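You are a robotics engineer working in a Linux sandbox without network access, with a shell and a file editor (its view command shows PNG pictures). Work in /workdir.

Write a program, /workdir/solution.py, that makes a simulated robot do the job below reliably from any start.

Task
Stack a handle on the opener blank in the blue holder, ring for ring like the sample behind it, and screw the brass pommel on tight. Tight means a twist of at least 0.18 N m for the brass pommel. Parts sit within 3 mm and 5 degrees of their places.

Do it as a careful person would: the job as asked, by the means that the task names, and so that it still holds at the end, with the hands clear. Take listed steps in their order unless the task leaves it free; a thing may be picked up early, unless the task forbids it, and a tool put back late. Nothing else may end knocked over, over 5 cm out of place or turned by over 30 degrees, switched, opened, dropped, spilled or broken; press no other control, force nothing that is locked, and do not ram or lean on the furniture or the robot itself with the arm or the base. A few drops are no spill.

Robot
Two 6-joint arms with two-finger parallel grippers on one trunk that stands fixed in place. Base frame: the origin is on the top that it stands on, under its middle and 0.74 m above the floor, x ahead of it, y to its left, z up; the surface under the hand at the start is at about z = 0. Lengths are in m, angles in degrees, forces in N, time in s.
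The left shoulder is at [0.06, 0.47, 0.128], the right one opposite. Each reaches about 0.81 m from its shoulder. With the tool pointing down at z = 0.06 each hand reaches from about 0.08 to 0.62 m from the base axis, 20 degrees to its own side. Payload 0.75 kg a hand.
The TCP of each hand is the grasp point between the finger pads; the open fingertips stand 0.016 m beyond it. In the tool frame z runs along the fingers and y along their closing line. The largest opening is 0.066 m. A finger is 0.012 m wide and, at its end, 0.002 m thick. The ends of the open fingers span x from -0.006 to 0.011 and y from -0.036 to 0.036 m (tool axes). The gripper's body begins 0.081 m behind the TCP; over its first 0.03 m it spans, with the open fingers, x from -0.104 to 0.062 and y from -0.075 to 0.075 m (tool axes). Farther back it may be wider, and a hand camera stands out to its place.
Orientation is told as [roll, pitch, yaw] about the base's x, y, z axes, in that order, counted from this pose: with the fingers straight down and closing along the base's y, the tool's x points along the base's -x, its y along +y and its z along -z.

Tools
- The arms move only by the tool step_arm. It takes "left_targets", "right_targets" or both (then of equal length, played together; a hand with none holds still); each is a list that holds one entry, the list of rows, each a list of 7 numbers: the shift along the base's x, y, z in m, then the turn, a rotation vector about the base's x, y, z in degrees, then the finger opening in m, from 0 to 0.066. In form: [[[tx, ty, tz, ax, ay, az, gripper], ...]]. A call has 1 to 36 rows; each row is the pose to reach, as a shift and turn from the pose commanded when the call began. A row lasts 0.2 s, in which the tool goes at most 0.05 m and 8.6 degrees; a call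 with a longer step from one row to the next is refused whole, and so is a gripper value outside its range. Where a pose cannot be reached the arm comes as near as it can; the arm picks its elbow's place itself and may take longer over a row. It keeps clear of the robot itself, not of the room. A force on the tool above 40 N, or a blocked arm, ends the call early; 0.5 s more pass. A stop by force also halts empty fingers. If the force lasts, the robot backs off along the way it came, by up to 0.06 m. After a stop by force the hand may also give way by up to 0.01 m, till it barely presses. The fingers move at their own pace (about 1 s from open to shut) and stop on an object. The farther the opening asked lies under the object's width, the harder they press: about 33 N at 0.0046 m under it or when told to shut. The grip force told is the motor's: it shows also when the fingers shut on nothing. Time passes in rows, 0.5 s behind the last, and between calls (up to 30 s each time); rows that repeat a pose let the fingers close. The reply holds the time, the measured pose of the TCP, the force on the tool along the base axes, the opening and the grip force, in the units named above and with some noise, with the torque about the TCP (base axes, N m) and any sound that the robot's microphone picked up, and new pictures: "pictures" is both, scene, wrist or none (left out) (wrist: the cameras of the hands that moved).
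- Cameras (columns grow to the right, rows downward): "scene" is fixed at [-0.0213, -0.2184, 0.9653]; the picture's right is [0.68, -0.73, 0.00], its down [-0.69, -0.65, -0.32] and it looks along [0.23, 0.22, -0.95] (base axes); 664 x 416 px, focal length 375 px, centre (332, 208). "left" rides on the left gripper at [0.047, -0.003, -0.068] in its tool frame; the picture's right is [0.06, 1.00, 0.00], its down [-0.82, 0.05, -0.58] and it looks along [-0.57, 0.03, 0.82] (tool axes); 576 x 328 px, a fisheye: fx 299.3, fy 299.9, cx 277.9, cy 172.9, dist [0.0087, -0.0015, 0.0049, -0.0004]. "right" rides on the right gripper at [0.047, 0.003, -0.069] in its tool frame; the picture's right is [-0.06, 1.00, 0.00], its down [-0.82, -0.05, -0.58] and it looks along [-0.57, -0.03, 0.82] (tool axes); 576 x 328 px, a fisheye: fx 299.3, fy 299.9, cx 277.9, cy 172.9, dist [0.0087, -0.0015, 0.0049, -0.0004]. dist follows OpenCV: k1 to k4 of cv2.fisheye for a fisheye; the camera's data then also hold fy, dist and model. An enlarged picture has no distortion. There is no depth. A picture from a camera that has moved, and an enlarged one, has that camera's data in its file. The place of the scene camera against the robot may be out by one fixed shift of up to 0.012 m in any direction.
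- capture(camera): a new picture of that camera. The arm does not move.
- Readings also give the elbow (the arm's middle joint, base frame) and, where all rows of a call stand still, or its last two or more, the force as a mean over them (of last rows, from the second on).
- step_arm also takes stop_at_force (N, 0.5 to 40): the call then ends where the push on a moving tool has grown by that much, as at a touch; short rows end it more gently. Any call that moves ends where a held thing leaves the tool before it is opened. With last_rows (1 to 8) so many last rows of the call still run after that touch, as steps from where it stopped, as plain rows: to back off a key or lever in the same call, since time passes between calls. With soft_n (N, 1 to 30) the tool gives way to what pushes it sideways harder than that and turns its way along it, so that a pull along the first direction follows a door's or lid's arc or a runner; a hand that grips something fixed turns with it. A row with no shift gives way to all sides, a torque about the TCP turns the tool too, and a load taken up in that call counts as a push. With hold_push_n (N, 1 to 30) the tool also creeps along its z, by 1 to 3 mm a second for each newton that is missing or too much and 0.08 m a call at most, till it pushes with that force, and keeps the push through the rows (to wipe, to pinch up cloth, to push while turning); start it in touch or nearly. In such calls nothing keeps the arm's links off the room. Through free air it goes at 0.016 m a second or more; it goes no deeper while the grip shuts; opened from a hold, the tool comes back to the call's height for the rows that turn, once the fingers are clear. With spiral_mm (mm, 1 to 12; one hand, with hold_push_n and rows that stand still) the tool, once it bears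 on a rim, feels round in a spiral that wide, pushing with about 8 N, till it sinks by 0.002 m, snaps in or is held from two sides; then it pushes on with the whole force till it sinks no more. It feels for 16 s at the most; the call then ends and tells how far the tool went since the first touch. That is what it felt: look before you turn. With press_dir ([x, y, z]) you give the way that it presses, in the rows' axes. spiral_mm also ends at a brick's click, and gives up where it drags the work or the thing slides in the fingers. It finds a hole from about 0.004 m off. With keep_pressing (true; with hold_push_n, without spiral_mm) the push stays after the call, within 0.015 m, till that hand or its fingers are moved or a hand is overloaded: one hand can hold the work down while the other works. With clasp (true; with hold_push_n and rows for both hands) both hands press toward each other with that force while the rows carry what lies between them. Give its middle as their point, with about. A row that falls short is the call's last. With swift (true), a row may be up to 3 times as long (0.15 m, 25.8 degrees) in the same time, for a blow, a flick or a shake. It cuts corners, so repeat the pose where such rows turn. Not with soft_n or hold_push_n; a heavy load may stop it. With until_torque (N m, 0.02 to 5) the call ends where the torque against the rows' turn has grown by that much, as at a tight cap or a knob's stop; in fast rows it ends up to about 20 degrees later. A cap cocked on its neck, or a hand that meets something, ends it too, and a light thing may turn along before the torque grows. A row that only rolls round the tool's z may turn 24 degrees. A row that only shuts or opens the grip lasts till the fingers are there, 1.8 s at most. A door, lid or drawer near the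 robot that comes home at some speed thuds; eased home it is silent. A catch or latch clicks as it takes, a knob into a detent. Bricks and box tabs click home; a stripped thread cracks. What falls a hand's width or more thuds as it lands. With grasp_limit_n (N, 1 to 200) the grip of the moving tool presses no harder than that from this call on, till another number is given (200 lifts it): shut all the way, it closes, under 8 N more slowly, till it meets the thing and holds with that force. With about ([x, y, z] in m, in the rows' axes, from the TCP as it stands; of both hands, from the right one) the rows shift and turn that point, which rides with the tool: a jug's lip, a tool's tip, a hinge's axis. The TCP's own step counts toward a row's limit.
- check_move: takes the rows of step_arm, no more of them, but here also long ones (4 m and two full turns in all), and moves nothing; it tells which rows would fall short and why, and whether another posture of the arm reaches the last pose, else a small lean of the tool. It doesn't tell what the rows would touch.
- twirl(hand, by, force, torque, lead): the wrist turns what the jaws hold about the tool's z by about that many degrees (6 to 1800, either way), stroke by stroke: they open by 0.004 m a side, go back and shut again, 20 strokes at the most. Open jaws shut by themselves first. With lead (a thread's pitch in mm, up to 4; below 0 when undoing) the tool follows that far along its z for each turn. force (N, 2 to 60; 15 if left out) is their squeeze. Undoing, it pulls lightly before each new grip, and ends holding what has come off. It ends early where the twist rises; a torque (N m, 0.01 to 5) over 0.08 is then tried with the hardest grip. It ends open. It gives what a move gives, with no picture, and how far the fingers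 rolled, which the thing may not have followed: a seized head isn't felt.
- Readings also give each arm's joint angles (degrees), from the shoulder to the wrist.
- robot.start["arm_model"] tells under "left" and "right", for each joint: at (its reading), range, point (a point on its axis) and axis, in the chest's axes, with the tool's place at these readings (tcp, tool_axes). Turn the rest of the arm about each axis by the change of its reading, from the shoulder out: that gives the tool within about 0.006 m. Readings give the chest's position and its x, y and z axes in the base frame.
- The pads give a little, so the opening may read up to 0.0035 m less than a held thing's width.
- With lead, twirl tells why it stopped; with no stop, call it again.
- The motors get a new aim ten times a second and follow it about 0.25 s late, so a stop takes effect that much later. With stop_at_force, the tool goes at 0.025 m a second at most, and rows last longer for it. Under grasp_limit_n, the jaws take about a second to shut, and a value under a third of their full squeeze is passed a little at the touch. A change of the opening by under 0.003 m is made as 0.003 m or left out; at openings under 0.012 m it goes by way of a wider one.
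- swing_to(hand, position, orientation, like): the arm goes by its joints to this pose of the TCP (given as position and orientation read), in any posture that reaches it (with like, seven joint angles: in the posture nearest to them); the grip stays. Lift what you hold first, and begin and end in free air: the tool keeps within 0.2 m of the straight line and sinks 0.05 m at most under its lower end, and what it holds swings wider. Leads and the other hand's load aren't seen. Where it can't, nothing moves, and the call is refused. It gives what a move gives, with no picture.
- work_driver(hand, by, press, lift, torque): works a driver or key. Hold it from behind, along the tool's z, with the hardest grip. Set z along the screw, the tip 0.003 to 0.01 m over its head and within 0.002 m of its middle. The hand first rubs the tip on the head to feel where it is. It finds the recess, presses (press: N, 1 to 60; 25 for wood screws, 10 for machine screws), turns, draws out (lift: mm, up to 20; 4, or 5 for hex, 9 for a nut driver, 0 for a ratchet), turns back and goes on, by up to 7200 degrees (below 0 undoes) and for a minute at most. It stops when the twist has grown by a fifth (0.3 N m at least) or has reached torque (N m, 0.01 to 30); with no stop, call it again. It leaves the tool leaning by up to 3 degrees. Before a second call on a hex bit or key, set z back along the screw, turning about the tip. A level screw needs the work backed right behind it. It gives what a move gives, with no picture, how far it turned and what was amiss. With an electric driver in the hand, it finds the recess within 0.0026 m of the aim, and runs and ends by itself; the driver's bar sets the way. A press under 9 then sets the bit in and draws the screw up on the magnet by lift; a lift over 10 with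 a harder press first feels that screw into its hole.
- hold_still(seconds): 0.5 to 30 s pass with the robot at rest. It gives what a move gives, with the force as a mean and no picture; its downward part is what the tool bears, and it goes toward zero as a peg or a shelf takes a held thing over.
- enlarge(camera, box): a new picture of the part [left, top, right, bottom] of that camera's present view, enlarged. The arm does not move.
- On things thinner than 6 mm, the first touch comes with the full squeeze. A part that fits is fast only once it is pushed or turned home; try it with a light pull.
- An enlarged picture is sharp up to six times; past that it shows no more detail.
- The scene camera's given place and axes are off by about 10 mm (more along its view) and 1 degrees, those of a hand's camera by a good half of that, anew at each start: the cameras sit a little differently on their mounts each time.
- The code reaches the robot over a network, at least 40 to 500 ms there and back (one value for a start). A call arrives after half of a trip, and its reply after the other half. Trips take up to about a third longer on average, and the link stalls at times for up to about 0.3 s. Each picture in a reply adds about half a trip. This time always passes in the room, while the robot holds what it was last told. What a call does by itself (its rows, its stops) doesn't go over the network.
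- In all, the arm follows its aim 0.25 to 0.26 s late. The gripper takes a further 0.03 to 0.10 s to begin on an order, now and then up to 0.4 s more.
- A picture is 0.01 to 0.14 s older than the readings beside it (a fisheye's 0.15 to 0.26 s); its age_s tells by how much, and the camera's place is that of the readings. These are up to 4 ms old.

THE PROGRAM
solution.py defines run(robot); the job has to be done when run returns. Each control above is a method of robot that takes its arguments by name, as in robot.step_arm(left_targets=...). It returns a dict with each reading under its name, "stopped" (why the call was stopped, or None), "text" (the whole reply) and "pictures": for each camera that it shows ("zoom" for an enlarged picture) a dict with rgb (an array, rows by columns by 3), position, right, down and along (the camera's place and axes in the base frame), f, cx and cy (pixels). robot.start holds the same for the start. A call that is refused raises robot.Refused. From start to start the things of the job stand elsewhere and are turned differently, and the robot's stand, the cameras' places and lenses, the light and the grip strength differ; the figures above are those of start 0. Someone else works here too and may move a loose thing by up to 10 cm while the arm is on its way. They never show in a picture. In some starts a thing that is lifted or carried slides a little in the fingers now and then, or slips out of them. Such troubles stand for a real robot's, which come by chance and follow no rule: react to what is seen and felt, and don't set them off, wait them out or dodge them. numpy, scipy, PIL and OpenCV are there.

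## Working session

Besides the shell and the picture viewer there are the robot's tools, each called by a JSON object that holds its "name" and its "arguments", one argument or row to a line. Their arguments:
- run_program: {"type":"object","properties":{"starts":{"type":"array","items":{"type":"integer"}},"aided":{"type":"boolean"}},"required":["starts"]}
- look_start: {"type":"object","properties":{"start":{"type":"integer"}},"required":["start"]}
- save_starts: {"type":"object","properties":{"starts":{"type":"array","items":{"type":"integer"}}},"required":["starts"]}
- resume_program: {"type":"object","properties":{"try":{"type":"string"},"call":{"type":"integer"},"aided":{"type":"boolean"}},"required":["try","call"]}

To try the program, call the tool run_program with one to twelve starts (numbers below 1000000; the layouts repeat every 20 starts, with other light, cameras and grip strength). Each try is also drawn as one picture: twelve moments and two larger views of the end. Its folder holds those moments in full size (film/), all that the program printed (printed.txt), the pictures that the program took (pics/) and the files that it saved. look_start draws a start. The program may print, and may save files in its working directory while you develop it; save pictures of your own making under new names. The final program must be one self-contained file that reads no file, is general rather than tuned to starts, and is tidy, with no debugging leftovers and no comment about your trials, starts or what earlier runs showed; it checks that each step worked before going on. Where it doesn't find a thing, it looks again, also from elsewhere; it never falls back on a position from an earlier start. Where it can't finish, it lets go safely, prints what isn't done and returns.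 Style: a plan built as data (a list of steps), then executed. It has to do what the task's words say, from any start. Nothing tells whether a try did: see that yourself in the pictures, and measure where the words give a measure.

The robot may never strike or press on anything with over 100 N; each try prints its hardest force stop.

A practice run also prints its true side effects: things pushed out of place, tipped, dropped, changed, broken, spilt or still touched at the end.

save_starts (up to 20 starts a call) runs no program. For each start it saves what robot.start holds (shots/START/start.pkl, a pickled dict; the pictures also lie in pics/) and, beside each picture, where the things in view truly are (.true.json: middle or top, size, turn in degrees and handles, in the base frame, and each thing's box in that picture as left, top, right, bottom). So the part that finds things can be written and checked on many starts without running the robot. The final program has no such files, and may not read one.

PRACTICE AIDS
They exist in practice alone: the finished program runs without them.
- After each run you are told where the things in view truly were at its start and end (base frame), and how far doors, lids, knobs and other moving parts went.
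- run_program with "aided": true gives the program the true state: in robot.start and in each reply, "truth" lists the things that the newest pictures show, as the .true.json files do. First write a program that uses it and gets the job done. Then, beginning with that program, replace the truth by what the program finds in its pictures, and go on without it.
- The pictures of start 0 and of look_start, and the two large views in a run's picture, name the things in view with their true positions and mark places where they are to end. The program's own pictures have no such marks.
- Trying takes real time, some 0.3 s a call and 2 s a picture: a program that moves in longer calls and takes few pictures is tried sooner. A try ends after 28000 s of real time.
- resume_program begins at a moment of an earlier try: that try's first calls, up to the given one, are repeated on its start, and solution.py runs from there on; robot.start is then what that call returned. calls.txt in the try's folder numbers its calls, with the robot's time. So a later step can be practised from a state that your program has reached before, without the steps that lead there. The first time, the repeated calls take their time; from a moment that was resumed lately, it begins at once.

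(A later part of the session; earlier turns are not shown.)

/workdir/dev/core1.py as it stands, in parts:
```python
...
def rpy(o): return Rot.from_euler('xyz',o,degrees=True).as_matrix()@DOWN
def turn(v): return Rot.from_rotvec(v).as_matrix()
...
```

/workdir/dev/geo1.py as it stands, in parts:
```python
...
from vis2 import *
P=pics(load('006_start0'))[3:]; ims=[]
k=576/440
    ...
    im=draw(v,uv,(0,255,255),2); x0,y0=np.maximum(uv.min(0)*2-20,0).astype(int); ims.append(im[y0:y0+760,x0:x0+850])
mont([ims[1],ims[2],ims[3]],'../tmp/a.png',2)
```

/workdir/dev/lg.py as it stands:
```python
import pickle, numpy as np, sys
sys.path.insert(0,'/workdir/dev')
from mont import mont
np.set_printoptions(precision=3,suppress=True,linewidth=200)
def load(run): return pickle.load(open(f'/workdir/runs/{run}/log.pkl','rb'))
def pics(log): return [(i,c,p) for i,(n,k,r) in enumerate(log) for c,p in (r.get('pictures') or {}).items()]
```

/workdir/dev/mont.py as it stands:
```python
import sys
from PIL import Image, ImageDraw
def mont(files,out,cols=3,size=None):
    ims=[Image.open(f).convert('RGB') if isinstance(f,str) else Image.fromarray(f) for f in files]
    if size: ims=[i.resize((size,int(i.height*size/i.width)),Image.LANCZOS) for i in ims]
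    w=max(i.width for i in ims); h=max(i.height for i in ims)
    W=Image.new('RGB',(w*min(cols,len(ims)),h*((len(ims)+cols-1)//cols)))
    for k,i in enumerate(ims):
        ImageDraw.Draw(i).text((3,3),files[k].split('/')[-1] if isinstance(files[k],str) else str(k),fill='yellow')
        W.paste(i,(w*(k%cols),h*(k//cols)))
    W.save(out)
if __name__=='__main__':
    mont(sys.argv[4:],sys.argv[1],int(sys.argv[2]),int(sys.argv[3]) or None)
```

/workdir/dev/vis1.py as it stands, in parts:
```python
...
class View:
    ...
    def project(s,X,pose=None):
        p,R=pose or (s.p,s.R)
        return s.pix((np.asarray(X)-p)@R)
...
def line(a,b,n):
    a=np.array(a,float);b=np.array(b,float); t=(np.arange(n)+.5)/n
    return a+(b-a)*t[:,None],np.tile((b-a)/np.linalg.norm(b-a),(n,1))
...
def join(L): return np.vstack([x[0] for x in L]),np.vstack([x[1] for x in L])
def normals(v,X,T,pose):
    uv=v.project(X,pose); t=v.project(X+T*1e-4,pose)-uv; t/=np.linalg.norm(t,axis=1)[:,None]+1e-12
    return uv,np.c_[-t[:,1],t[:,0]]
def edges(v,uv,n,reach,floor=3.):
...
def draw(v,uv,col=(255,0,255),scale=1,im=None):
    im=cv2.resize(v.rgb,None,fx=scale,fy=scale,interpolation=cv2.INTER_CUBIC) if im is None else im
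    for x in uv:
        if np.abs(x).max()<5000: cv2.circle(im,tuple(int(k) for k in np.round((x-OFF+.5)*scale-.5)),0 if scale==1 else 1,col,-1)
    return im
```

View /workdir/tmp/a.png

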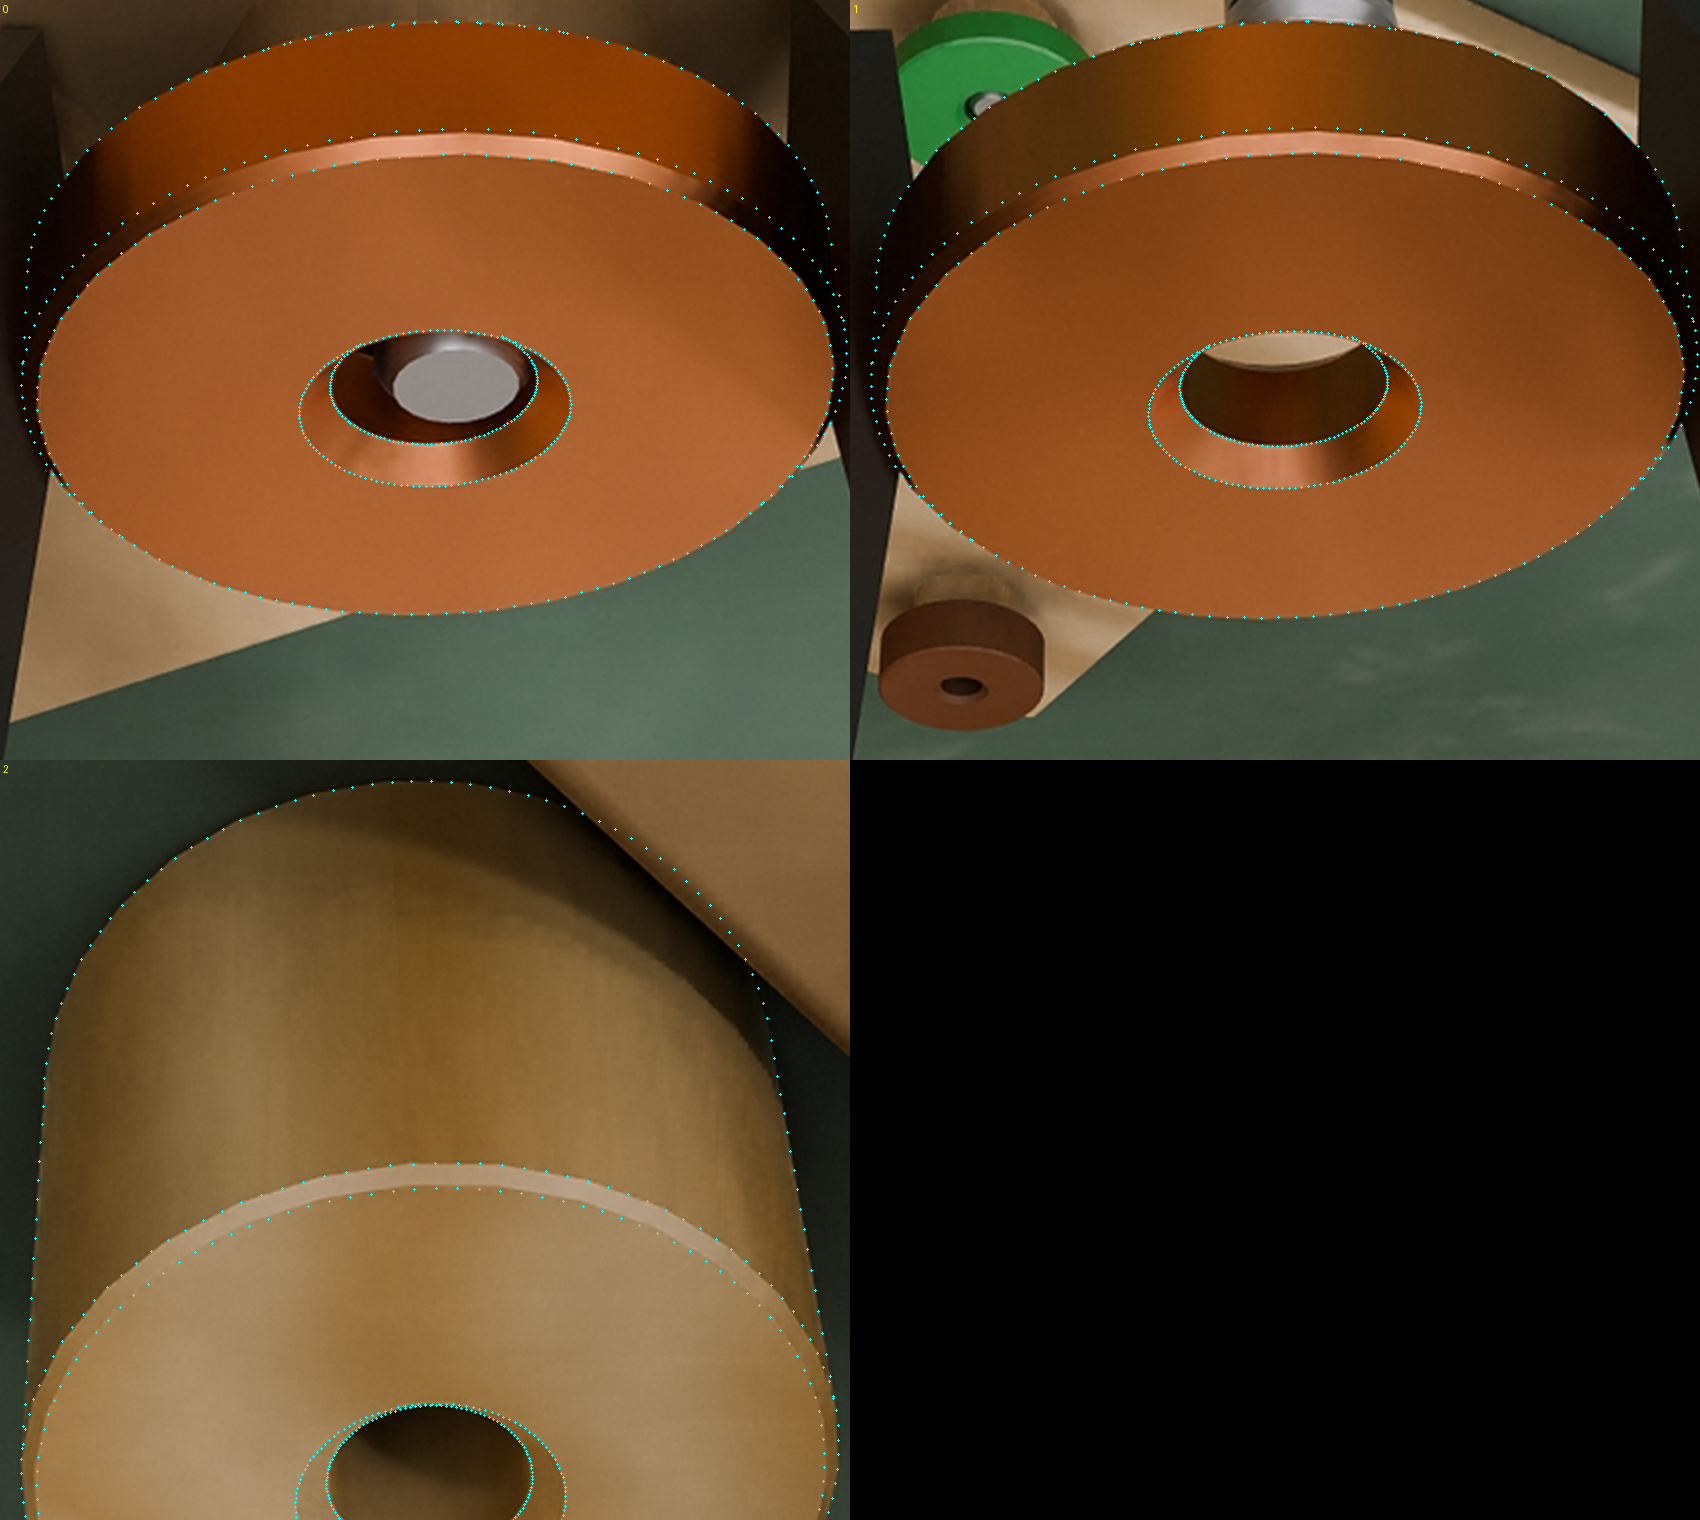

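```bash
cd /workdir/dev; cat > geo2.py <<'EOF'
from lg import *
from vis2 import *
from scipy.optimize import least_squares
def mount(sg):
    a=np.radians(35); R=np.array([[0,1,0],[-np.cos(a),0,-np.sin(a)],[-np.sin(a),0,np.cos(a)]]).T
    return R
def fingers(m,gap):
    A=np.array([m[0],m[1],m[2]]);B=np.array([m[3],0,m[4]]); L=[]
    for s in(-1,1):
        f=lambda p:np.array([p[0],s*(gap/2+p[1]),p[2]])
        L+=[line(f(A),f(A+[m[5],m[6],-.03]),24),line(f([m[0],0,m[2]]),f(B),12),line(f(B),f(B+[m[7],0,-.03]),24)]
    return join(L)
from core1 import rpy
D=[]
for run,idx in [('003_start0',[1,3]),('006_start0',[1,7,9])]:
    log=load(run); P=pics(log)
    for i in idx:
        j,c,p=(P[3+i]); k=j
        while 'right_position' not in log[k][2]: k-=1
        D.append((View(p),log[k][2]['right_finger_gap']))
st=pickle.load(open('/workdir/shots/0/start.pkl','rb')); v=View(st['pictures']['right']); Rt=rpy(st['right_orientation'])
Rm=Rt.T@v.R; pm=Rt.T@(v.p-st['right_position']); print(pm,Rm)
pm=pm+[-.0006,-.0035,.001]
x=np.r_[.006,.002,.016,-.006,.016,.008,.008,-.008,0,0]
def pose(x): return pm+[0,x[8],0],turn([0,0,x[9]])@Rm
for reach in (30,30,20,20,10,10,5,5,3,3):
    O=[]
    for v,g in D:
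        X,T=fingers(x,g); uv,n=normals(v,X,T,pose(x)); d,w=edges(v,uv,n,reach); O.append((uv+n*d[:,None],n,w))
    f=lambda y:np.concatenate([((v.project(fingers(y,g)[0],pose(y))-o[0])*o[1]).sum(1)*o[2] for (v,g),o in zip(D,O)]+[(y-x)*100])
    s=least_squares(f,x,loss='soft_l1',f_scale=reach/8,x_scale=.001); x=s.x
print(x*1000,np.median(np.abs(s.fun[s.fun!=0])))
mont([draw(v,v.project(fingers(x,g)[0],pose(x)),(0,255,255)) for v,g in D],'../tmp/a.png',3)
EOF
python3 geo2.py
```

```text
[ 0.047  0.003 -0.068] [[-0.059 -0.816 -0.575]
 [ 0.998 -0.049 -0.033]
 [-0.001 -0.576  0.817]]
[ 6.888 -0.336 15.694 -3.947 15.929  5.935 13.311 -3.413  2.117 10.254] 0.41817699806837555
```

View /workdir/tmp/a.png

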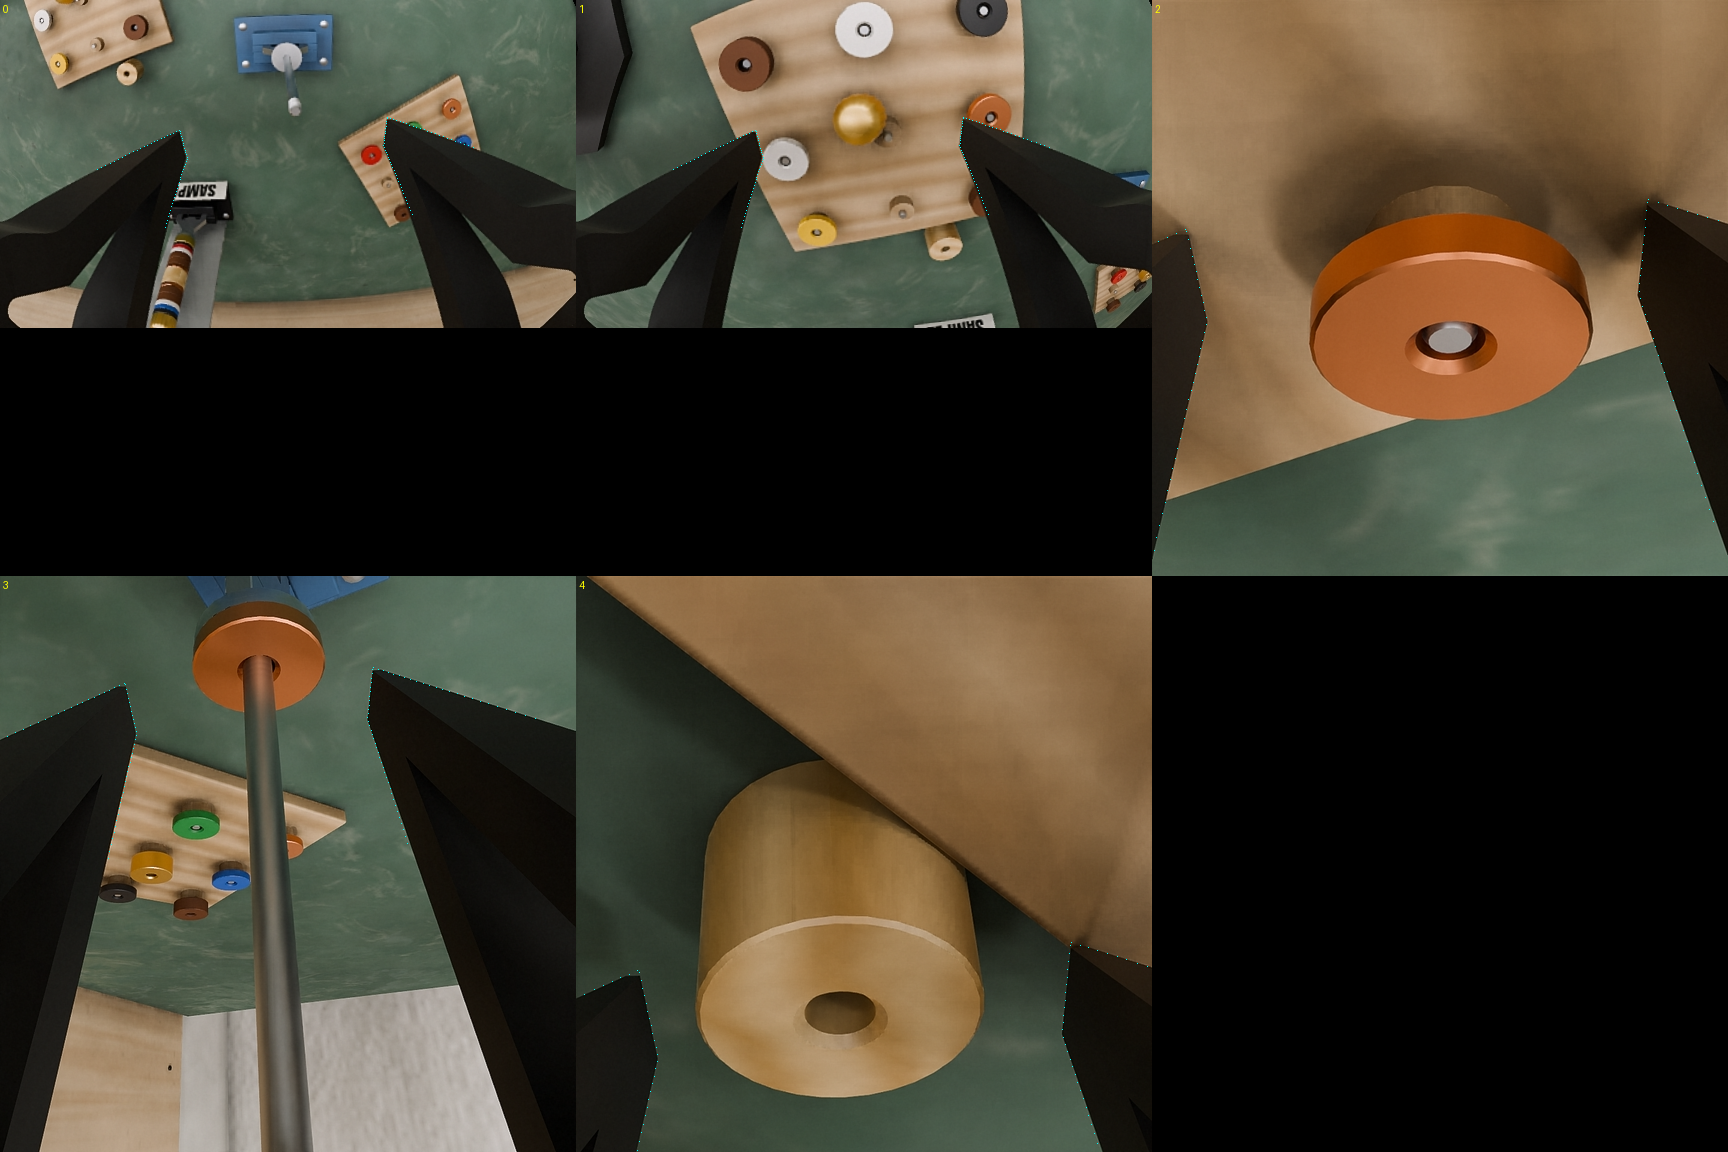

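```bash
cd /workdir; ls; ls dev runs tmp | head -120; wc -l dev/*.py; cat dev/core1.py dev/core2.py
```

```text
dev
pics
runs
shots
solution.py
start0
tmp
dev:
base0.py
cal1.py
cal2.py
core1.py
core2.py
fr1.py
fr2.py
geo1.py
geo2.py
kin.py
lg.py
mont.py
vis1.py
vis2.py

runs:
002_start1
003_start0
004_start0
005_start0
005_start3
006_start0

tmp:
a.png
b.png
cal_005_start0.pkl
cal_005_start3.pkl
samples.png
sheet0.png
sheet12.png
sheet18.png
sheet6.png
   26 dev/base0.py
   42 dev/cal1.py
   37 dev/cal2.py
   67 dev/core1.py
   45 dev/core2.py
   10 dev/fr1.py
    9 dev/fr2.py
   12 dev/geo1.py
   33 dev/geo2.py
   31 dev/kin.py
    6 dev/lg.py
   13 dev/mont.py
   77 dev/vis1.py
   34 dev/vis2.py
  442 total
import numpy as np, pickle, time, os
from scipy.spatial.transform import Rotation as Rot
DOWN=np.diag([-1.,1.,-1.])
def rpy(o): return Rot.from_euler('xyz',o,degrees=True).as_matrix()@DOWN
def turn(v): return Rot.from_rotvec(v).as_matrix()
def turn_of(R): return Rot.from_matrix(R).as_rotvec()
def att(yaw,tilt): return rpy([0,-tilt,yaw])
K6=[0,1,3,4,5,6]
class Link:
    def __init__(s,robot): s.r=robot; s.last=robot.start; s.log=[('start',{},robot.start)]
    def call(s,name,**k):
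        r=getattr(s.r,name)(**k); s.log.append((name,k,r))
        if 'left_position' in r: s.last=r
        return r
    def save(s): pickle.dump(s.log,open('log.pkl','wb'))
class Arm:
    def __init__(s,link,h,start=None):
        s.link=link; s.h=h; start=start or link.r.start
        m=start['arm_model'][h]; c=np.array(start['chest position'])
        s.at=np.radians(np.array(m['at'])[K6]); s.rng=np.radians(np.array(m['range'])[K6])
        s.pt=np.array(m['point'])[K6]+c; s.ax=np.array(m['axis'])[K6]; s.ax/=np.linalg.norm(s.ax,axis=1)[:,None]
        s.p0=np.array(m['tcp'])+c; s.R0=Rot.from_matrix(np.array(m['tool_axes']).T).as_matrix()
        s.play=np.radians([.25,1.0,.55,.25,.3,.25]); s.grip=0.066
        s.q=s.read(start); s.aim=s.q.copy()
    def fk(s,q,jac=False):
        R=np.eye(3); t=np.zeros(3); A=[];P=[]
        for a,p,r in zip(s.ax,s.pt,turn(s.ax*(q-s.at)[:,None])):
            A.append(R@a);P.append(R@p+t)
            t=t+R@(p-r@p); R=R@r
        p=R@s.p0+t
        if jac:
            A=np.array(A);P=np.array(P)
            return p,R@s.R0,np.vstack([np.cross(A,p-P).T,A.T])
        return p,R@s.R0
    def ik(s,p,R,q):
        q=q.copy()
        for i in range(40):
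            a,b,J=s.fk(q,True)
            e=np.r_[p-a,turn_of(R@b.T)]
            if np.abs(e).max()<1e-6:break
            d=np.linalg.solve(J.T@J+1e-6*np.eye(6),J.T@e); q+=d*min(1,0.3/np.abs(d).max())
        return q
    def read(s,r):
        q=np.radians(np.array(r[s.h+'_joint angles'])[K6])
        a,b,J=s.fk(q,True); w=np.array([10,10,10,1,1,1.])
        e=np.r_[r[s.h+'_position']-a,turn_of(rpy(r[s.h+'_orientation'])@b.T)]*w; J=J*w[:,None]
        return q+np.linalg.solve(J.T@J+np.eye(6),J.T@e)
    def pose(s): return s.fk(s.q)
    def move(s,p,R,g=None,v=0.025,w=6,hold=0,quiet=False,**k):
        if g is not None: s.grip=g
        p0,R0=s.pose(); rv=turn_of(R@R0.T); p=np.array(p,float)
        n=max(1,int(np.ceil(max(np.linalg.norm(p-p0)/v,np.degrees(np.linalg.norm(rv))/w))))
        pa,Ra=s.fk(s.aim); q=s.q; lead=s.aim-s.q; rows=[]
        for i in range(1,n+1):
            qn=s.ik(p0+(p-p0)*i/n,turn(rv*i/n)@R0,q)
            lead=np.clip(lead+(qn-q)*2*s.play/np.radians(.1),-s.play,s.play); q=qn
            pc,Rc=s.fk(q+lead)
            rows.append([*(pc-pa),*np.degrees(turn_of(Rc@Ra.T)),s.grip])
        rows+=[rows[-1]]*hold
        r=s.link.call('step_arm',**{s.h+'_targets':[[list(map(float,x)) for x in rows]]},**k)
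        qm=s.read(r); moved=np.abs(qm-s.q)>np.radians(.12); sg=np.sign(lead)
        lead2=np.where(moved&(np.abs(lead)>=s.play*.99),lead,np.clip(q+lead-qm,-s.play,s.play))
        s.q=qm; s.aim=qm+lead2
        if not quiet: print('move',s.h,np.round(p,4),'err mm',np.round((s.pose()[0]-p)*1000,1),'jerr',np.round(np.degrees(qm-q),2),'sg',sg.astype(int),'F',r[s.h+'_contact_force'],'gap',r[s.h+'_finger_gap'],r[s.h+'_gripper_force'],'t',r['t'],r['stopped'],r.get('sound'))
        return r
    def az(s,p): return np.degrees(np.arctan2(p[1]-s.pt[1][1],p[0]-s.pt[1][0]))
def truth(r,name): return [np.array(t['centre']) for t in r['truth'] if t['name']==name]
class Arm2(Arm):
    off=np.zeros(6)
    def tfk(s,q=None): return s.fk((s.q if q is None else q)+s.off)
    def band(s,q):
        p,R=s.fk(q); r=np.hypot(*(p-.14*R[:,2]-s.pt[1])[:2])
        return np.radians([.25,.5+1.25*r,.65,.17,.3,.17])
    def run(s,qs,hold=0,**k):
        pa,Ra=s.fk(s.aim); q=s.q; lead=s.aim-s.q; rows=[]
        for qn in qs:
            b=s.band(qn); lead=np.clip(lead+(qn-q)*2*b/np.radians(.1),-b,b); q=qn
            pc,Rc=s.fk(q+lead); rows.append([*(pc-pa),*np.degrees(turn_of(Rc@Ra.T)),s.grip])
        rows+=[rows[-1]]*hold
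        r=s.link.call('step_arm',**{s.h+'_targets':[[list(map(float,x)) for x in rows]]},**k)
        qm=s.read(r); moved=np.abs(qm-s.q)>np.radians(.12)
        lead=np.where(moved&(np.abs(lead)>=b*.99),lead,np.clip(q+lead-qm,-b,b))
        s.q=qm; s.aim=qm+lead; s.r=r
        return r
    def go(s,p,R,g=None,v=.025,w=6,**k):
        if g is not None: s.grip=g
        p0,R0=s.tfk(); rv=turn_of(R@R0.T); p=np.array(p,float)
        n=max(1,int(np.ceil(max(np.linalg.norm(p-p0)/v,np.degrees(np.linalg.norm(rv))/w))))
        q=s.q+s.off; qs=[]
        for i in range(1,n+1):
            q=s.ik(p0+(p-p0)*i/n,turn(rv*i/n)@R0,q); qs.append(q-s.off)
        r=s.run(qs,**k); s.say('go',p,R); return r
    def say(s,t,p,R):
        r=s.r; a,b=s.tfk()
        print(t,s.h,np.round(p,4),'err',np.round((a-p)*1000,1),np.round(np.degrees(turn_of(b@R.T)),1),'F',r[s.h+'_contact_force'],'gap',r[s.h+'_finger_gap'],r[s.h+'_gripper_force'],'t',r['t'],r['stopped'],[x for x in r['text'].split('\n') if 'sound' in x])
    def trim(s,p,R,tol=.0006,zt=.0012):
        for i in range(6):
            a,b,J=s.fk(s.q+s.off,True); e=p-a
            if np.hypot(*e[:2])<tol and abs(e[2])<zt: break
            w=np.array([1,1,1,.02,.02,.02]); E=np.r_[e,turn_of(R@b.T)]*w; J=J*w[:,None]
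            if np.linalg.norm(e)<.006: J[:,1]=0
            d=np.linalg.solve(J.T@J+1e-6*np.eye(6),J.T@E)
            s.run([s.q+d]); s.say('   trim',p,R)
    def jaws(s,g,hold=0,**k):
        s.grip=g; r=s.run([s.q],hold=hold,**k); s.say('jaws',*s.tfk()); return r
    def zoom(s,X,half,mount=np.zeros(3)):
        p,R=s.tfk(); sg=1 if s.h=='right' else -1
        Rc=np.array([[-.06*sg,.998,0],[-.816,-.05*sg,-.575],[-.574,-.034*sg,.818]]).T
        c=Rc.T@(R.T@(X-p)-[.047,.003*sg,-.0685]-mount); r=np.hypot(*c[:2]); uv=c[:2]/r*np.arctan2(r,c[2])*299.5+[277.9,172.9]
        return s.link.call('enlarge',camera=s.h,box=[int(uv[0]-half),max(0,int(uv[1]-half)),int(uv[0]+half),min(328,int(uv[1]+half))])
def show(r,name):
    print('      TRUTH',[(t['centre'],t['tilt']) for t in r.get('truth',[]) if t['name']==name or 'blank' in t['name']])
```

```bash
cd /workdir; cat dev/vis1.py dev/vis2.py dev/lg.py dev/mont.py; cat solution.py | tail -80
```

```text
import numpy as np, cv2
from scipy.spatial.transform import Rotation as Rot
def turn(v): return Rot.from_rotvec(v).as_matrix()
def turn_of(R): return Rot.from_matrix(R).as_rotvec()
class View:
    def __init__(s,pic):
        s.rgb=pic['rgb']; s.img=s.rgb.astype(np.float32); s.h,s.w=s.rgb.shape[:2]
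        s.f=np.array([pic['f'],pic.get('fy',pic['f'])]); s.c=np.array([pic['cx'],pic['cy']])
        s.dist=pic.get('dist') if pic.get('model')=='fisheye' else None
        s.p=np.array(pic['position'],float); s.R=Rot.from_matrix(np.array([pic['right'],pic['down'],pic['along']]).T).as_matrix()
    def pix(s,X):
        if s.dist is None: return X[...,:2]/np.maximum(X[...,2:],1e-4)*s.f+s.c
        r=np.hypot(X[...,0],X[...,1])+1e-12; t=np.arctan2(r,X[...,2]); k=s.dist; t2=t*t
        d=t*(1+t2*(k[0]+t2*(k[1]+t2*(k[2]+t2*k[3]))))
        return X[...,:2]*(d/r)[...,None]*s.f+s.c
    def project(s,X,pose=None):
        p,R=pose or (s.p,s.R)
        return s.pix((np.asarray(X)-p)@R)
    def sample(s,uv,img=None):
        img=s.img if img is None else img
        sh=uv.shape[:-1]; m=(uv-OFF).reshape(-1,sh[-1],2).astype(np.float32)
        return cv2.remap(img,m,None,cv2.INTER_CUBIC,borderMode=cv2.BORDER_REPLICATE).reshape(*sh,-1)
OFF=0.0
def circle(c,r,n=48,near=None,eye=None):
    a=np.arange(n)*2*np.pi/n; u=np.c_[np.cos(a),np.sin(a),0*a]
    X=c+r*u; T=np.c_[-u[:,1],u[:,0],0*a]
    if near is not None:
        k=(((eye-X)*u).sum(1)>0)==near; X,T=X[k],T[k]
    return X,T
def line(a,b,n):
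    a=np.array(a,float);b=np.array(b,float); t=(np.arange(n)+.5)/n
    return a+(b-a)*t[:,None],np.tile((b-a)/np.linalg.norm(b-a),(n,1))
def sides(c,r,z0,z1,eye,n):
    d=(eye-c)[:2]; D=np.linalg.norm(d); a=np.arctan2(d[1],d[0]); b=np.arccos(min(1,r/D)); out=[]
    for s in(-1,1):
        o=np.array([c[0]+r*np.cos(a+s*b),c[1]+r*np.sin(a+s*b)]); out.append(line([*o,z0],[*o,z1],n))
    return join(out)
def join(L): return np.vstack([x[0] for x in L]),np.vstack([x[1] for x in L])
def normals(v,X,T,pose):
    uv=v.project(X,pose); t=v.project(X+T*1e-4,pose)-uv; t/=np.linalg.norm(t,axis=1)[:,None]+1e-12
    return uv,np.c_[-t[:,1],t[:,0]]
def edges(v,uv,n,reach,floor=3.):
    s=np.arange(-reach-1.5,reach+1.6,.5); t=np.c_[n[:,1],-n[:,0]]
    P=uv[:,None]+s[None,:,None]*n[:,None]
    I=sum(v.sample(P+k*t[:,None]) for k in(-1,0,1))/3
    g=np.linalg.norm(I[:,4:]-I[:,:-4],axis=2)/2; s=s[2:-2]
    peak=(g[:,1:-1]>=g[:,:-2])&(g[:,1:-1]>g[:,2:])
    sc=np.sqrt(g[:,1:-1])*peak*np.exp(-.5*(s[1:-1]/(reach*.8))**2)
    k=sc.argmax(1)+1; i=np.arange(len(k)); a,b,c=g[i,k-1],g[i,k],g[i,k+1]
    d=s[k]+.25*(a-c)/np.minimum(a-2*b+c,-1e-6)
    ok=peak[i,k-1]&(b>floor)&(uv>3).all(1)&(uv<[v.w-4,v.h-4]).all(1)
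    return np.where(ok,d,0),np.where(ok,np.minimum(b/12,1),0)
def coarse(v,uv,n,span,blur=1.2):
    I=cv2.GaussianBlur(v.img,(0,0),blur); gx=cv2.Sobel(I,-1,1,0)/8; gy=cv2.Sobel(I,-1,0,1)/8
    a=(gx*gx-gy*gy).sum(2); b=2*(gx*gy).sum(2); m=np.hypot(a,b); k=1/(m+30)
    F=np.dstack([a*k,b*k]); F=cv2.copyMakeBorder(F,span,span,span,span,cv2.BORDER_CONSTANT)
    Tm=np.zeros((v.h,v.w,2),np.float32); q=np.round(uv).astype(int); ok=(q>=0).all(1)&(q<[v.w,v.h]).all(1)
    np.add.at(Tm,(q[ok,1],q[ok,0]),np.c_[n[:,0]**2-n[:,1]**2,2*n[:,0]*n[:,1]][ok])
    S=cv2.matchTemplate(F,Tm,cv2.TM_CCORR); y,x=np.unravel_index(S.argmax(),S.shape)
    return np.array([x-span,y-span]),S.max()/max(1,ok.sum())
def fit_cam(v,model,pose,reaches=(6,6,4,3,2,2,2),mask=None):
    p,R=pose
    for reach in reaches:
        X,T=model(p); uv,n=normals(v,X,T,(p,R)); d,w=edges(v,uv,n,reach)
        if mask is not None: w=w*(v.sample(uv[None],mask)[0,:,0]<.5)
        J=np.stack([((v.project(X,(p+e[:3],turn(e[3:])@R))-uv)*n).sum(1)/1e-5 for e in np.eye(6)*1e-5],1)
        x=np.zeros(6)
        for it in range(4):
            r=d-J@x; ww=w/(1+(r/(reach*.25))**2)
            H=J.T@(J*ww[:,None])+np.eye(6)*10; x=np.linalg.solve(H,J.T@(ww*d))
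        p=p+x[:3]; R=turn(x[3:])@R
    return (p,R),H,(uv,n,r,w)
def draw(v,uv,col=(255,0,255),scale=1,im=None):
    im=cv2.resize(v.rgb,None,fx=scale,fy=scale,interpolation=cv2.INTER_CUBIC) if im is None else im
    for x in uv:
        if np.abs(x).max()<5000: cv2.circle(im,tuple(int(k) for k in np.round((x-OFF+.5)*scale-.5)),0 if scale==1 else 1,col,-1)
    return im
from vis1 import *
def lathe(profile,eye,creases=(),n=64,step=.001):
    P=np.array(profile,float); a=np.arange(n)*2*np.pi/n; u=np.c_[np.cos(a),np.sin(a)]
    d=np.diff(P,axis=0); L=np.hypot(*d.T); N=np.c_[d[:,1],-d[:,0]]/L[:,None]
    D=np.hypot(*eye[:2]); az=np.arctan2(eye[1],eye[0])
    off=N[:,0]*P[:-1,0]+N[:,1]*(P[:-1,1]-eye[2])
    face=N[:,:1]*(u@eye[:2])>off[:,None]; X=[];T=[];G=[]
    for k in range(1,len(P)-1):
        m=(face[k-1]|face[k]) if k in creases else face[k-1]!=face[k]
        X.append(np.c_[P[k,0]*u[m],np.full(m.sum(),P[k,1])]); T.append(np.c_[-u[m,1],u[m,0],0*a[m]]); G+=[k]*m.sum()
    for k in range(len(d)):
        if N[k,0]>0 and abs(off[k])<N[k,0]*D and L[k]>step*.7:
            m=max(1,int(L[k]/step))
            for s in(-1,1):
                b=az+s*np.arccos(off[k]/(N[k,0]*D)); e=np.array([np.cos(b),np.sin(b)])
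                x,t=line([*(P[k,0]*e),P[k,1]],[*(P[k+1,0]*e),P[k+1,1]],m); X.append(x);T.append(t);G+=[100+k]*m
    return np.vstack(X),np.vstack(T),np.array(G)
def ring_prof(h,R=.013,c=.0005,rh=.0033,ch=.001):
    return [(0,0),(R-c,0),(R,c),(R,h-c),(R-c,h),(rh+ch,h),(rh,h-ch),(rh,h-ch-.001)]
def fit_obj(v,model,c,R,sig,reaches,mask=None):
    c0,R0=c.copy(),R.copy()
    for reach in reaches:
        X,T,G=model((v.p-c)@R); X=X@R.T; T=T@R.T
        uv,n=normals(v,X+c,T,None); d,w=edges(v,uv,n,reach,1.5)
        if mask is not None: w=w*(v.sample(uv[None],mask)[0,:,0]<.5)
        g=np.stack([((v.project(X+c+e)-uv)*n).sum(1)/1e-5 for e in np.eye(3)*1e-5],1); J=np.c_[g,np.cross(X,g)]
        x=np.zeros(6); P=np.diag(1/np.array(sig)**2); e0=np.r_[c0-c,turn_of(R0@R.T)]
        for it in range(5):
            r=d-J@x; ww=w/(1+(r/(reach*.25))**2)**2
            H=J.T@(J*ww[:,None])+P; x=np.linalg.solve(H,J.T@(ww*d)+P@e0)
        c=c+x[:3]; R=turn(x[3:])@R
    return c,R,H,(uv,n,r,w,G,np.linalg.norm(g,axis=1))
def ray(v,uv):
    d=np.r_[(np.array(uv)-v.c)/v.f,1]; return v.R@d/np.linalg.norm(d)
import pickle, numpy as np, sys
sys.path.insert(0,'/workdir/dev')
from mont import mont
np.set_printoptions(precision=3,suppress=True,linewidth=200)
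def load(run): return pickle.load(open(f'/workdir/runs/{run}/log.pkl','rb'))
def pics(log): return [(i,c,p) for i,(n,k,r) in enumerate(log) for c,p in (r.get('pictures') or {}).items()]
import sys
from PIL import Image, ImageDraw
def mont(files,out,cols=3,size=None):
    ims=[Image.open(f).convert('RGB') if isinstance(f,str) else Image.fromarray(f) for f in files]
    if size: ims=[i.resize((size,int(i.height*size/i.width)),Image.LANCZOS) for i in ims]
    w=max(i.width for i in ims); h=max(i.height for i in ims)
    W=Image.new('RGB',(w*min(cols,len(ims)),h*((len(ims)+cols-1)//cols)))
    for k,i in enumerate(ims):
        ImageDraw.Draw(i).text((3,3),files[k].split('/')[-1] if isinstance(files[k],str) else str(k),fill='yellow')
        W.paste(i,(w*(k%cols),h*(k//cols)))
    W.save(out)
if __name__=='__main__':
    mont(sys.argv[4:],sys.argv[1],int(sys.argv[2]),int(sys.argv[3]) or None)
            pc,Rc=s.fk(q+lead)
            rows.append([*(pc-pa),*np.degrees(turn_of(Rc@Ra.T)),s.grip])
        rows+=[rows[-1]]*hold
        r=s.link.call('step_arm',**{s.h+'_targets':[[list(map(float,x)) for x in rows]]},**k)
        qm=s.read(r); moved=np.abs(qm-s.q)>np.radians(.12); sg=np.sign(lead)
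        lead2=np.where(moved&(np.abs(lead)>=s.play*.99),lead,np.clip(q+lead-qm,-s.play,s.play))
        s.q=qm; s.aim=qm+lead2
        if not quiet: print('move',s.h,np.round(p,4),'err mm',np.round((s.pose()[0]-p)*1000,1),'jerr',np.round(np.degrees(qm-q),2),'sg',sg.astype(int),'F',r[s.h+'_contact_force'],'gap',r[s.h+'_finger_gap'],r[s.h+'_gripper_force'],'t',r['t'],r['stopped'],r.get('sound'))
        return r
    def az(s,p): return np.degrees(np.arctan2(p[1]-s.pt[1][1],p[0]-s.pt[1][0]))
def truth(r,name): return [np.array(t['centre']) for t in r['truth'] if t['name']==name]
class Arm2(Arm):
    off=np.zeros(6)
    def tfk(s,q=None): return s.fk((s.q if q is None else q)+s.off)
    def band(s,q):
        p,R=s.fk(q); r=np.hypot(*(p-.14*R[:,2]-s.pt[1])[:2])
        return np.radians([.25,.5+1.25*r,.65,.17,.3,.17])
    def run(s,qs,hold=0,**k):
        pa,Ra=s.fk(s.aim); q=s.q; lead=s.aim-s.q; rows=[]
        for qn in qs:
            b=s.band(qn); lead=np.clip(lead+(qn-q)*2*b/np.radians(.1),-b,b); q=qn
            pc,Rc=s.fk(q+lead); rows.append([*(pc-pa),*np.degrees(turn_of(Rc@Ra.T)),s.grip])
        rows+=[rows[-1]]*hold
        r=s.link.call('step_arm',**{s.h+'_targets':[[list(map(float,x)) for x in rows]]},**k)
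        qm=s.read(r); moved=np.abs(qm-s.q)>np.radians(.12)
        lead=np.where(moved&(np.abs(lead)>=b*.99),lead,np.clip(q+lead-qm,-b,b))
        s.q=qm; s.aim=qm+lead; s.r=r
        return r
    def go(s,p,R,g=None,v=.025,w=6,**k):
        if g is not None: s.grip=g
        p0,R0=s.tfk(); rv=turn_of(R@R0.T); p=np.array(p,float)
        n=max(1,int(np.ceil(max(np.linalg.norm(p-p0)/v,np.degrees(np.linalg.norm(rv))/w))))
        q=s.q+s.off; qs=[]
        for i in range(1,n+1):
            q=s.ik(p0+(p-p0)*i/n,turn(rv*i/n)@R0,q); qs.append(q-s.off)
        r=s.run(qs,**k); s.say('go',p,R); return r
    def say(s,t,p,R):
        r=s.r; a,b=s.tfk()
        print(t,s.h,np.round(p,4),'err',np.round((a-p)*1000,1),np.round(np.degrees(turn_of(b@R.T)),1),'F',r[s.h+'_contact_force'],'gap',r[s.h+'_finger_gap'],r[s.h+'_gripper_force'],'t',r['t'],r['stopped'],[x for x in r['text'].split('\n') if 'sound' in x])
    def trim(s,p,R,tol=.0006,zt=.0012):
        for i in range(6):
            a,b,J=s.fk(s.q+s.off,True); e=p-a
            if np.hypot(*e[:2])<tol and abs(e[2])<zt: break
            w=np.array([1,1,1,.02,.02,.02]); E=np.r_[e,turn_of(R@b.T)]*w; J=J*w[:,None]
            if np.linalg.norm(e)<.006: J[:,1]=0
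            d=np.linalg.solve(J.T@J+1e-6*np.eye(6),J.T@E)
            s.run([s.q+d]); s.say('   trim',p,R)
    def jaws(s,g,hold=0,**k):
        s.grip=g; r=s.run([s.q],hold=hold,**k); s.say('jaws',*s.tfk()); return r
    def zoom(s,X,half,mount=np.zeros(3)):
        p,R=s.tfk(); sg=1 if s.h=='right' else -1
        Rc=np.array([[-.06*sg,.998,0],[-.816,-.05*sg,-.575],[-.574,-.034*sg,.818]]).T
        c=Rc.T@(R.T@(X-p)-[.047,.003*sg,-.0685]-mount); r=np.hypot(*c[:2]); uv=c[:2]/r*np.arctan2(r,c[2])*299.5+[277.9,172.9]
        return s.link.call('enlarge',camera=s.h,box=[int(uv[0]-half),max(0,int(uv[1]-half)),int(uv[0]+half),min(328,int(uv[1]+half))])
def show(r,name):
    print('      TRUTH',[(t['centre'],t['tilt']) for t in r.get('truth',[]) if t['name']==name or 'blank' in t['name']])
def run(robot):
    L=Link(robot); a=Arm2(L,'right')
    a.off=np.radians([-0.62,-0.62,0.46,1.36,0.6,-1.19]); M=np.array([-.6,-3.5,1.])/1000
    Z=np.array([0,0,1.])
    tip=np.array([.25,0,.1915]); tilt=20
    for name,c,h,low in [('copper ring',np.array([.157,-.161,.0195]),.005,.09),('maple sleeve',np.array([.263,-.173,.01]),.02,0)]:
        R=att(a.az(c),tilt); hold=.009 if h<.01 else .002
        a.go([c[0],c[1],.26],R,g=.044)
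        g=c-R[:,2]*hold
        a.go(g+Z*.03,R,hold=2); a.trim(g+Z*.03,R); a.zoom(c,55,M)
        a.go(g,R,v=.01); a.trim(g,R); a.zoom(c,85,M)
        a.jaws(0,hold=1); show(a.zoom(c,60,M),name)
        a.go(g+Z*.02,R,v=.01)
        a.go([c[0],c[1],.24],R)
        R=att(a.az(tip),tilt); g=tip+Z*(h/2)-R[:,2]*hold
        a.go(g+Z*.025,R,hold=2); a.trim(g+Z*.025,R); show(a.zoom(tip+Z*.015,75,M),name)
        a.go(g+Z*.004,R,v=.01); a.trim(g+Z*.004,R); show(a.zoom(tip+Z*.005,60,M),name)
        a.go(g-Z*.008,R,v=.004); show(a.zoom(tip,60,M),name)
        if abs(a.tfk()[0][2]-g[2]+.008)<.003:
            if low: a.go(g-Z*low,R,v=.012); show(a.zoom(tip-Z*low,100,M),name)
            a.jaws(.044); show(a.zoom(tip-Z*.06,140,M),name)
            a.go(g+Z*.05-R[:,2]*.02,R)
        else: break
    L.save()
```

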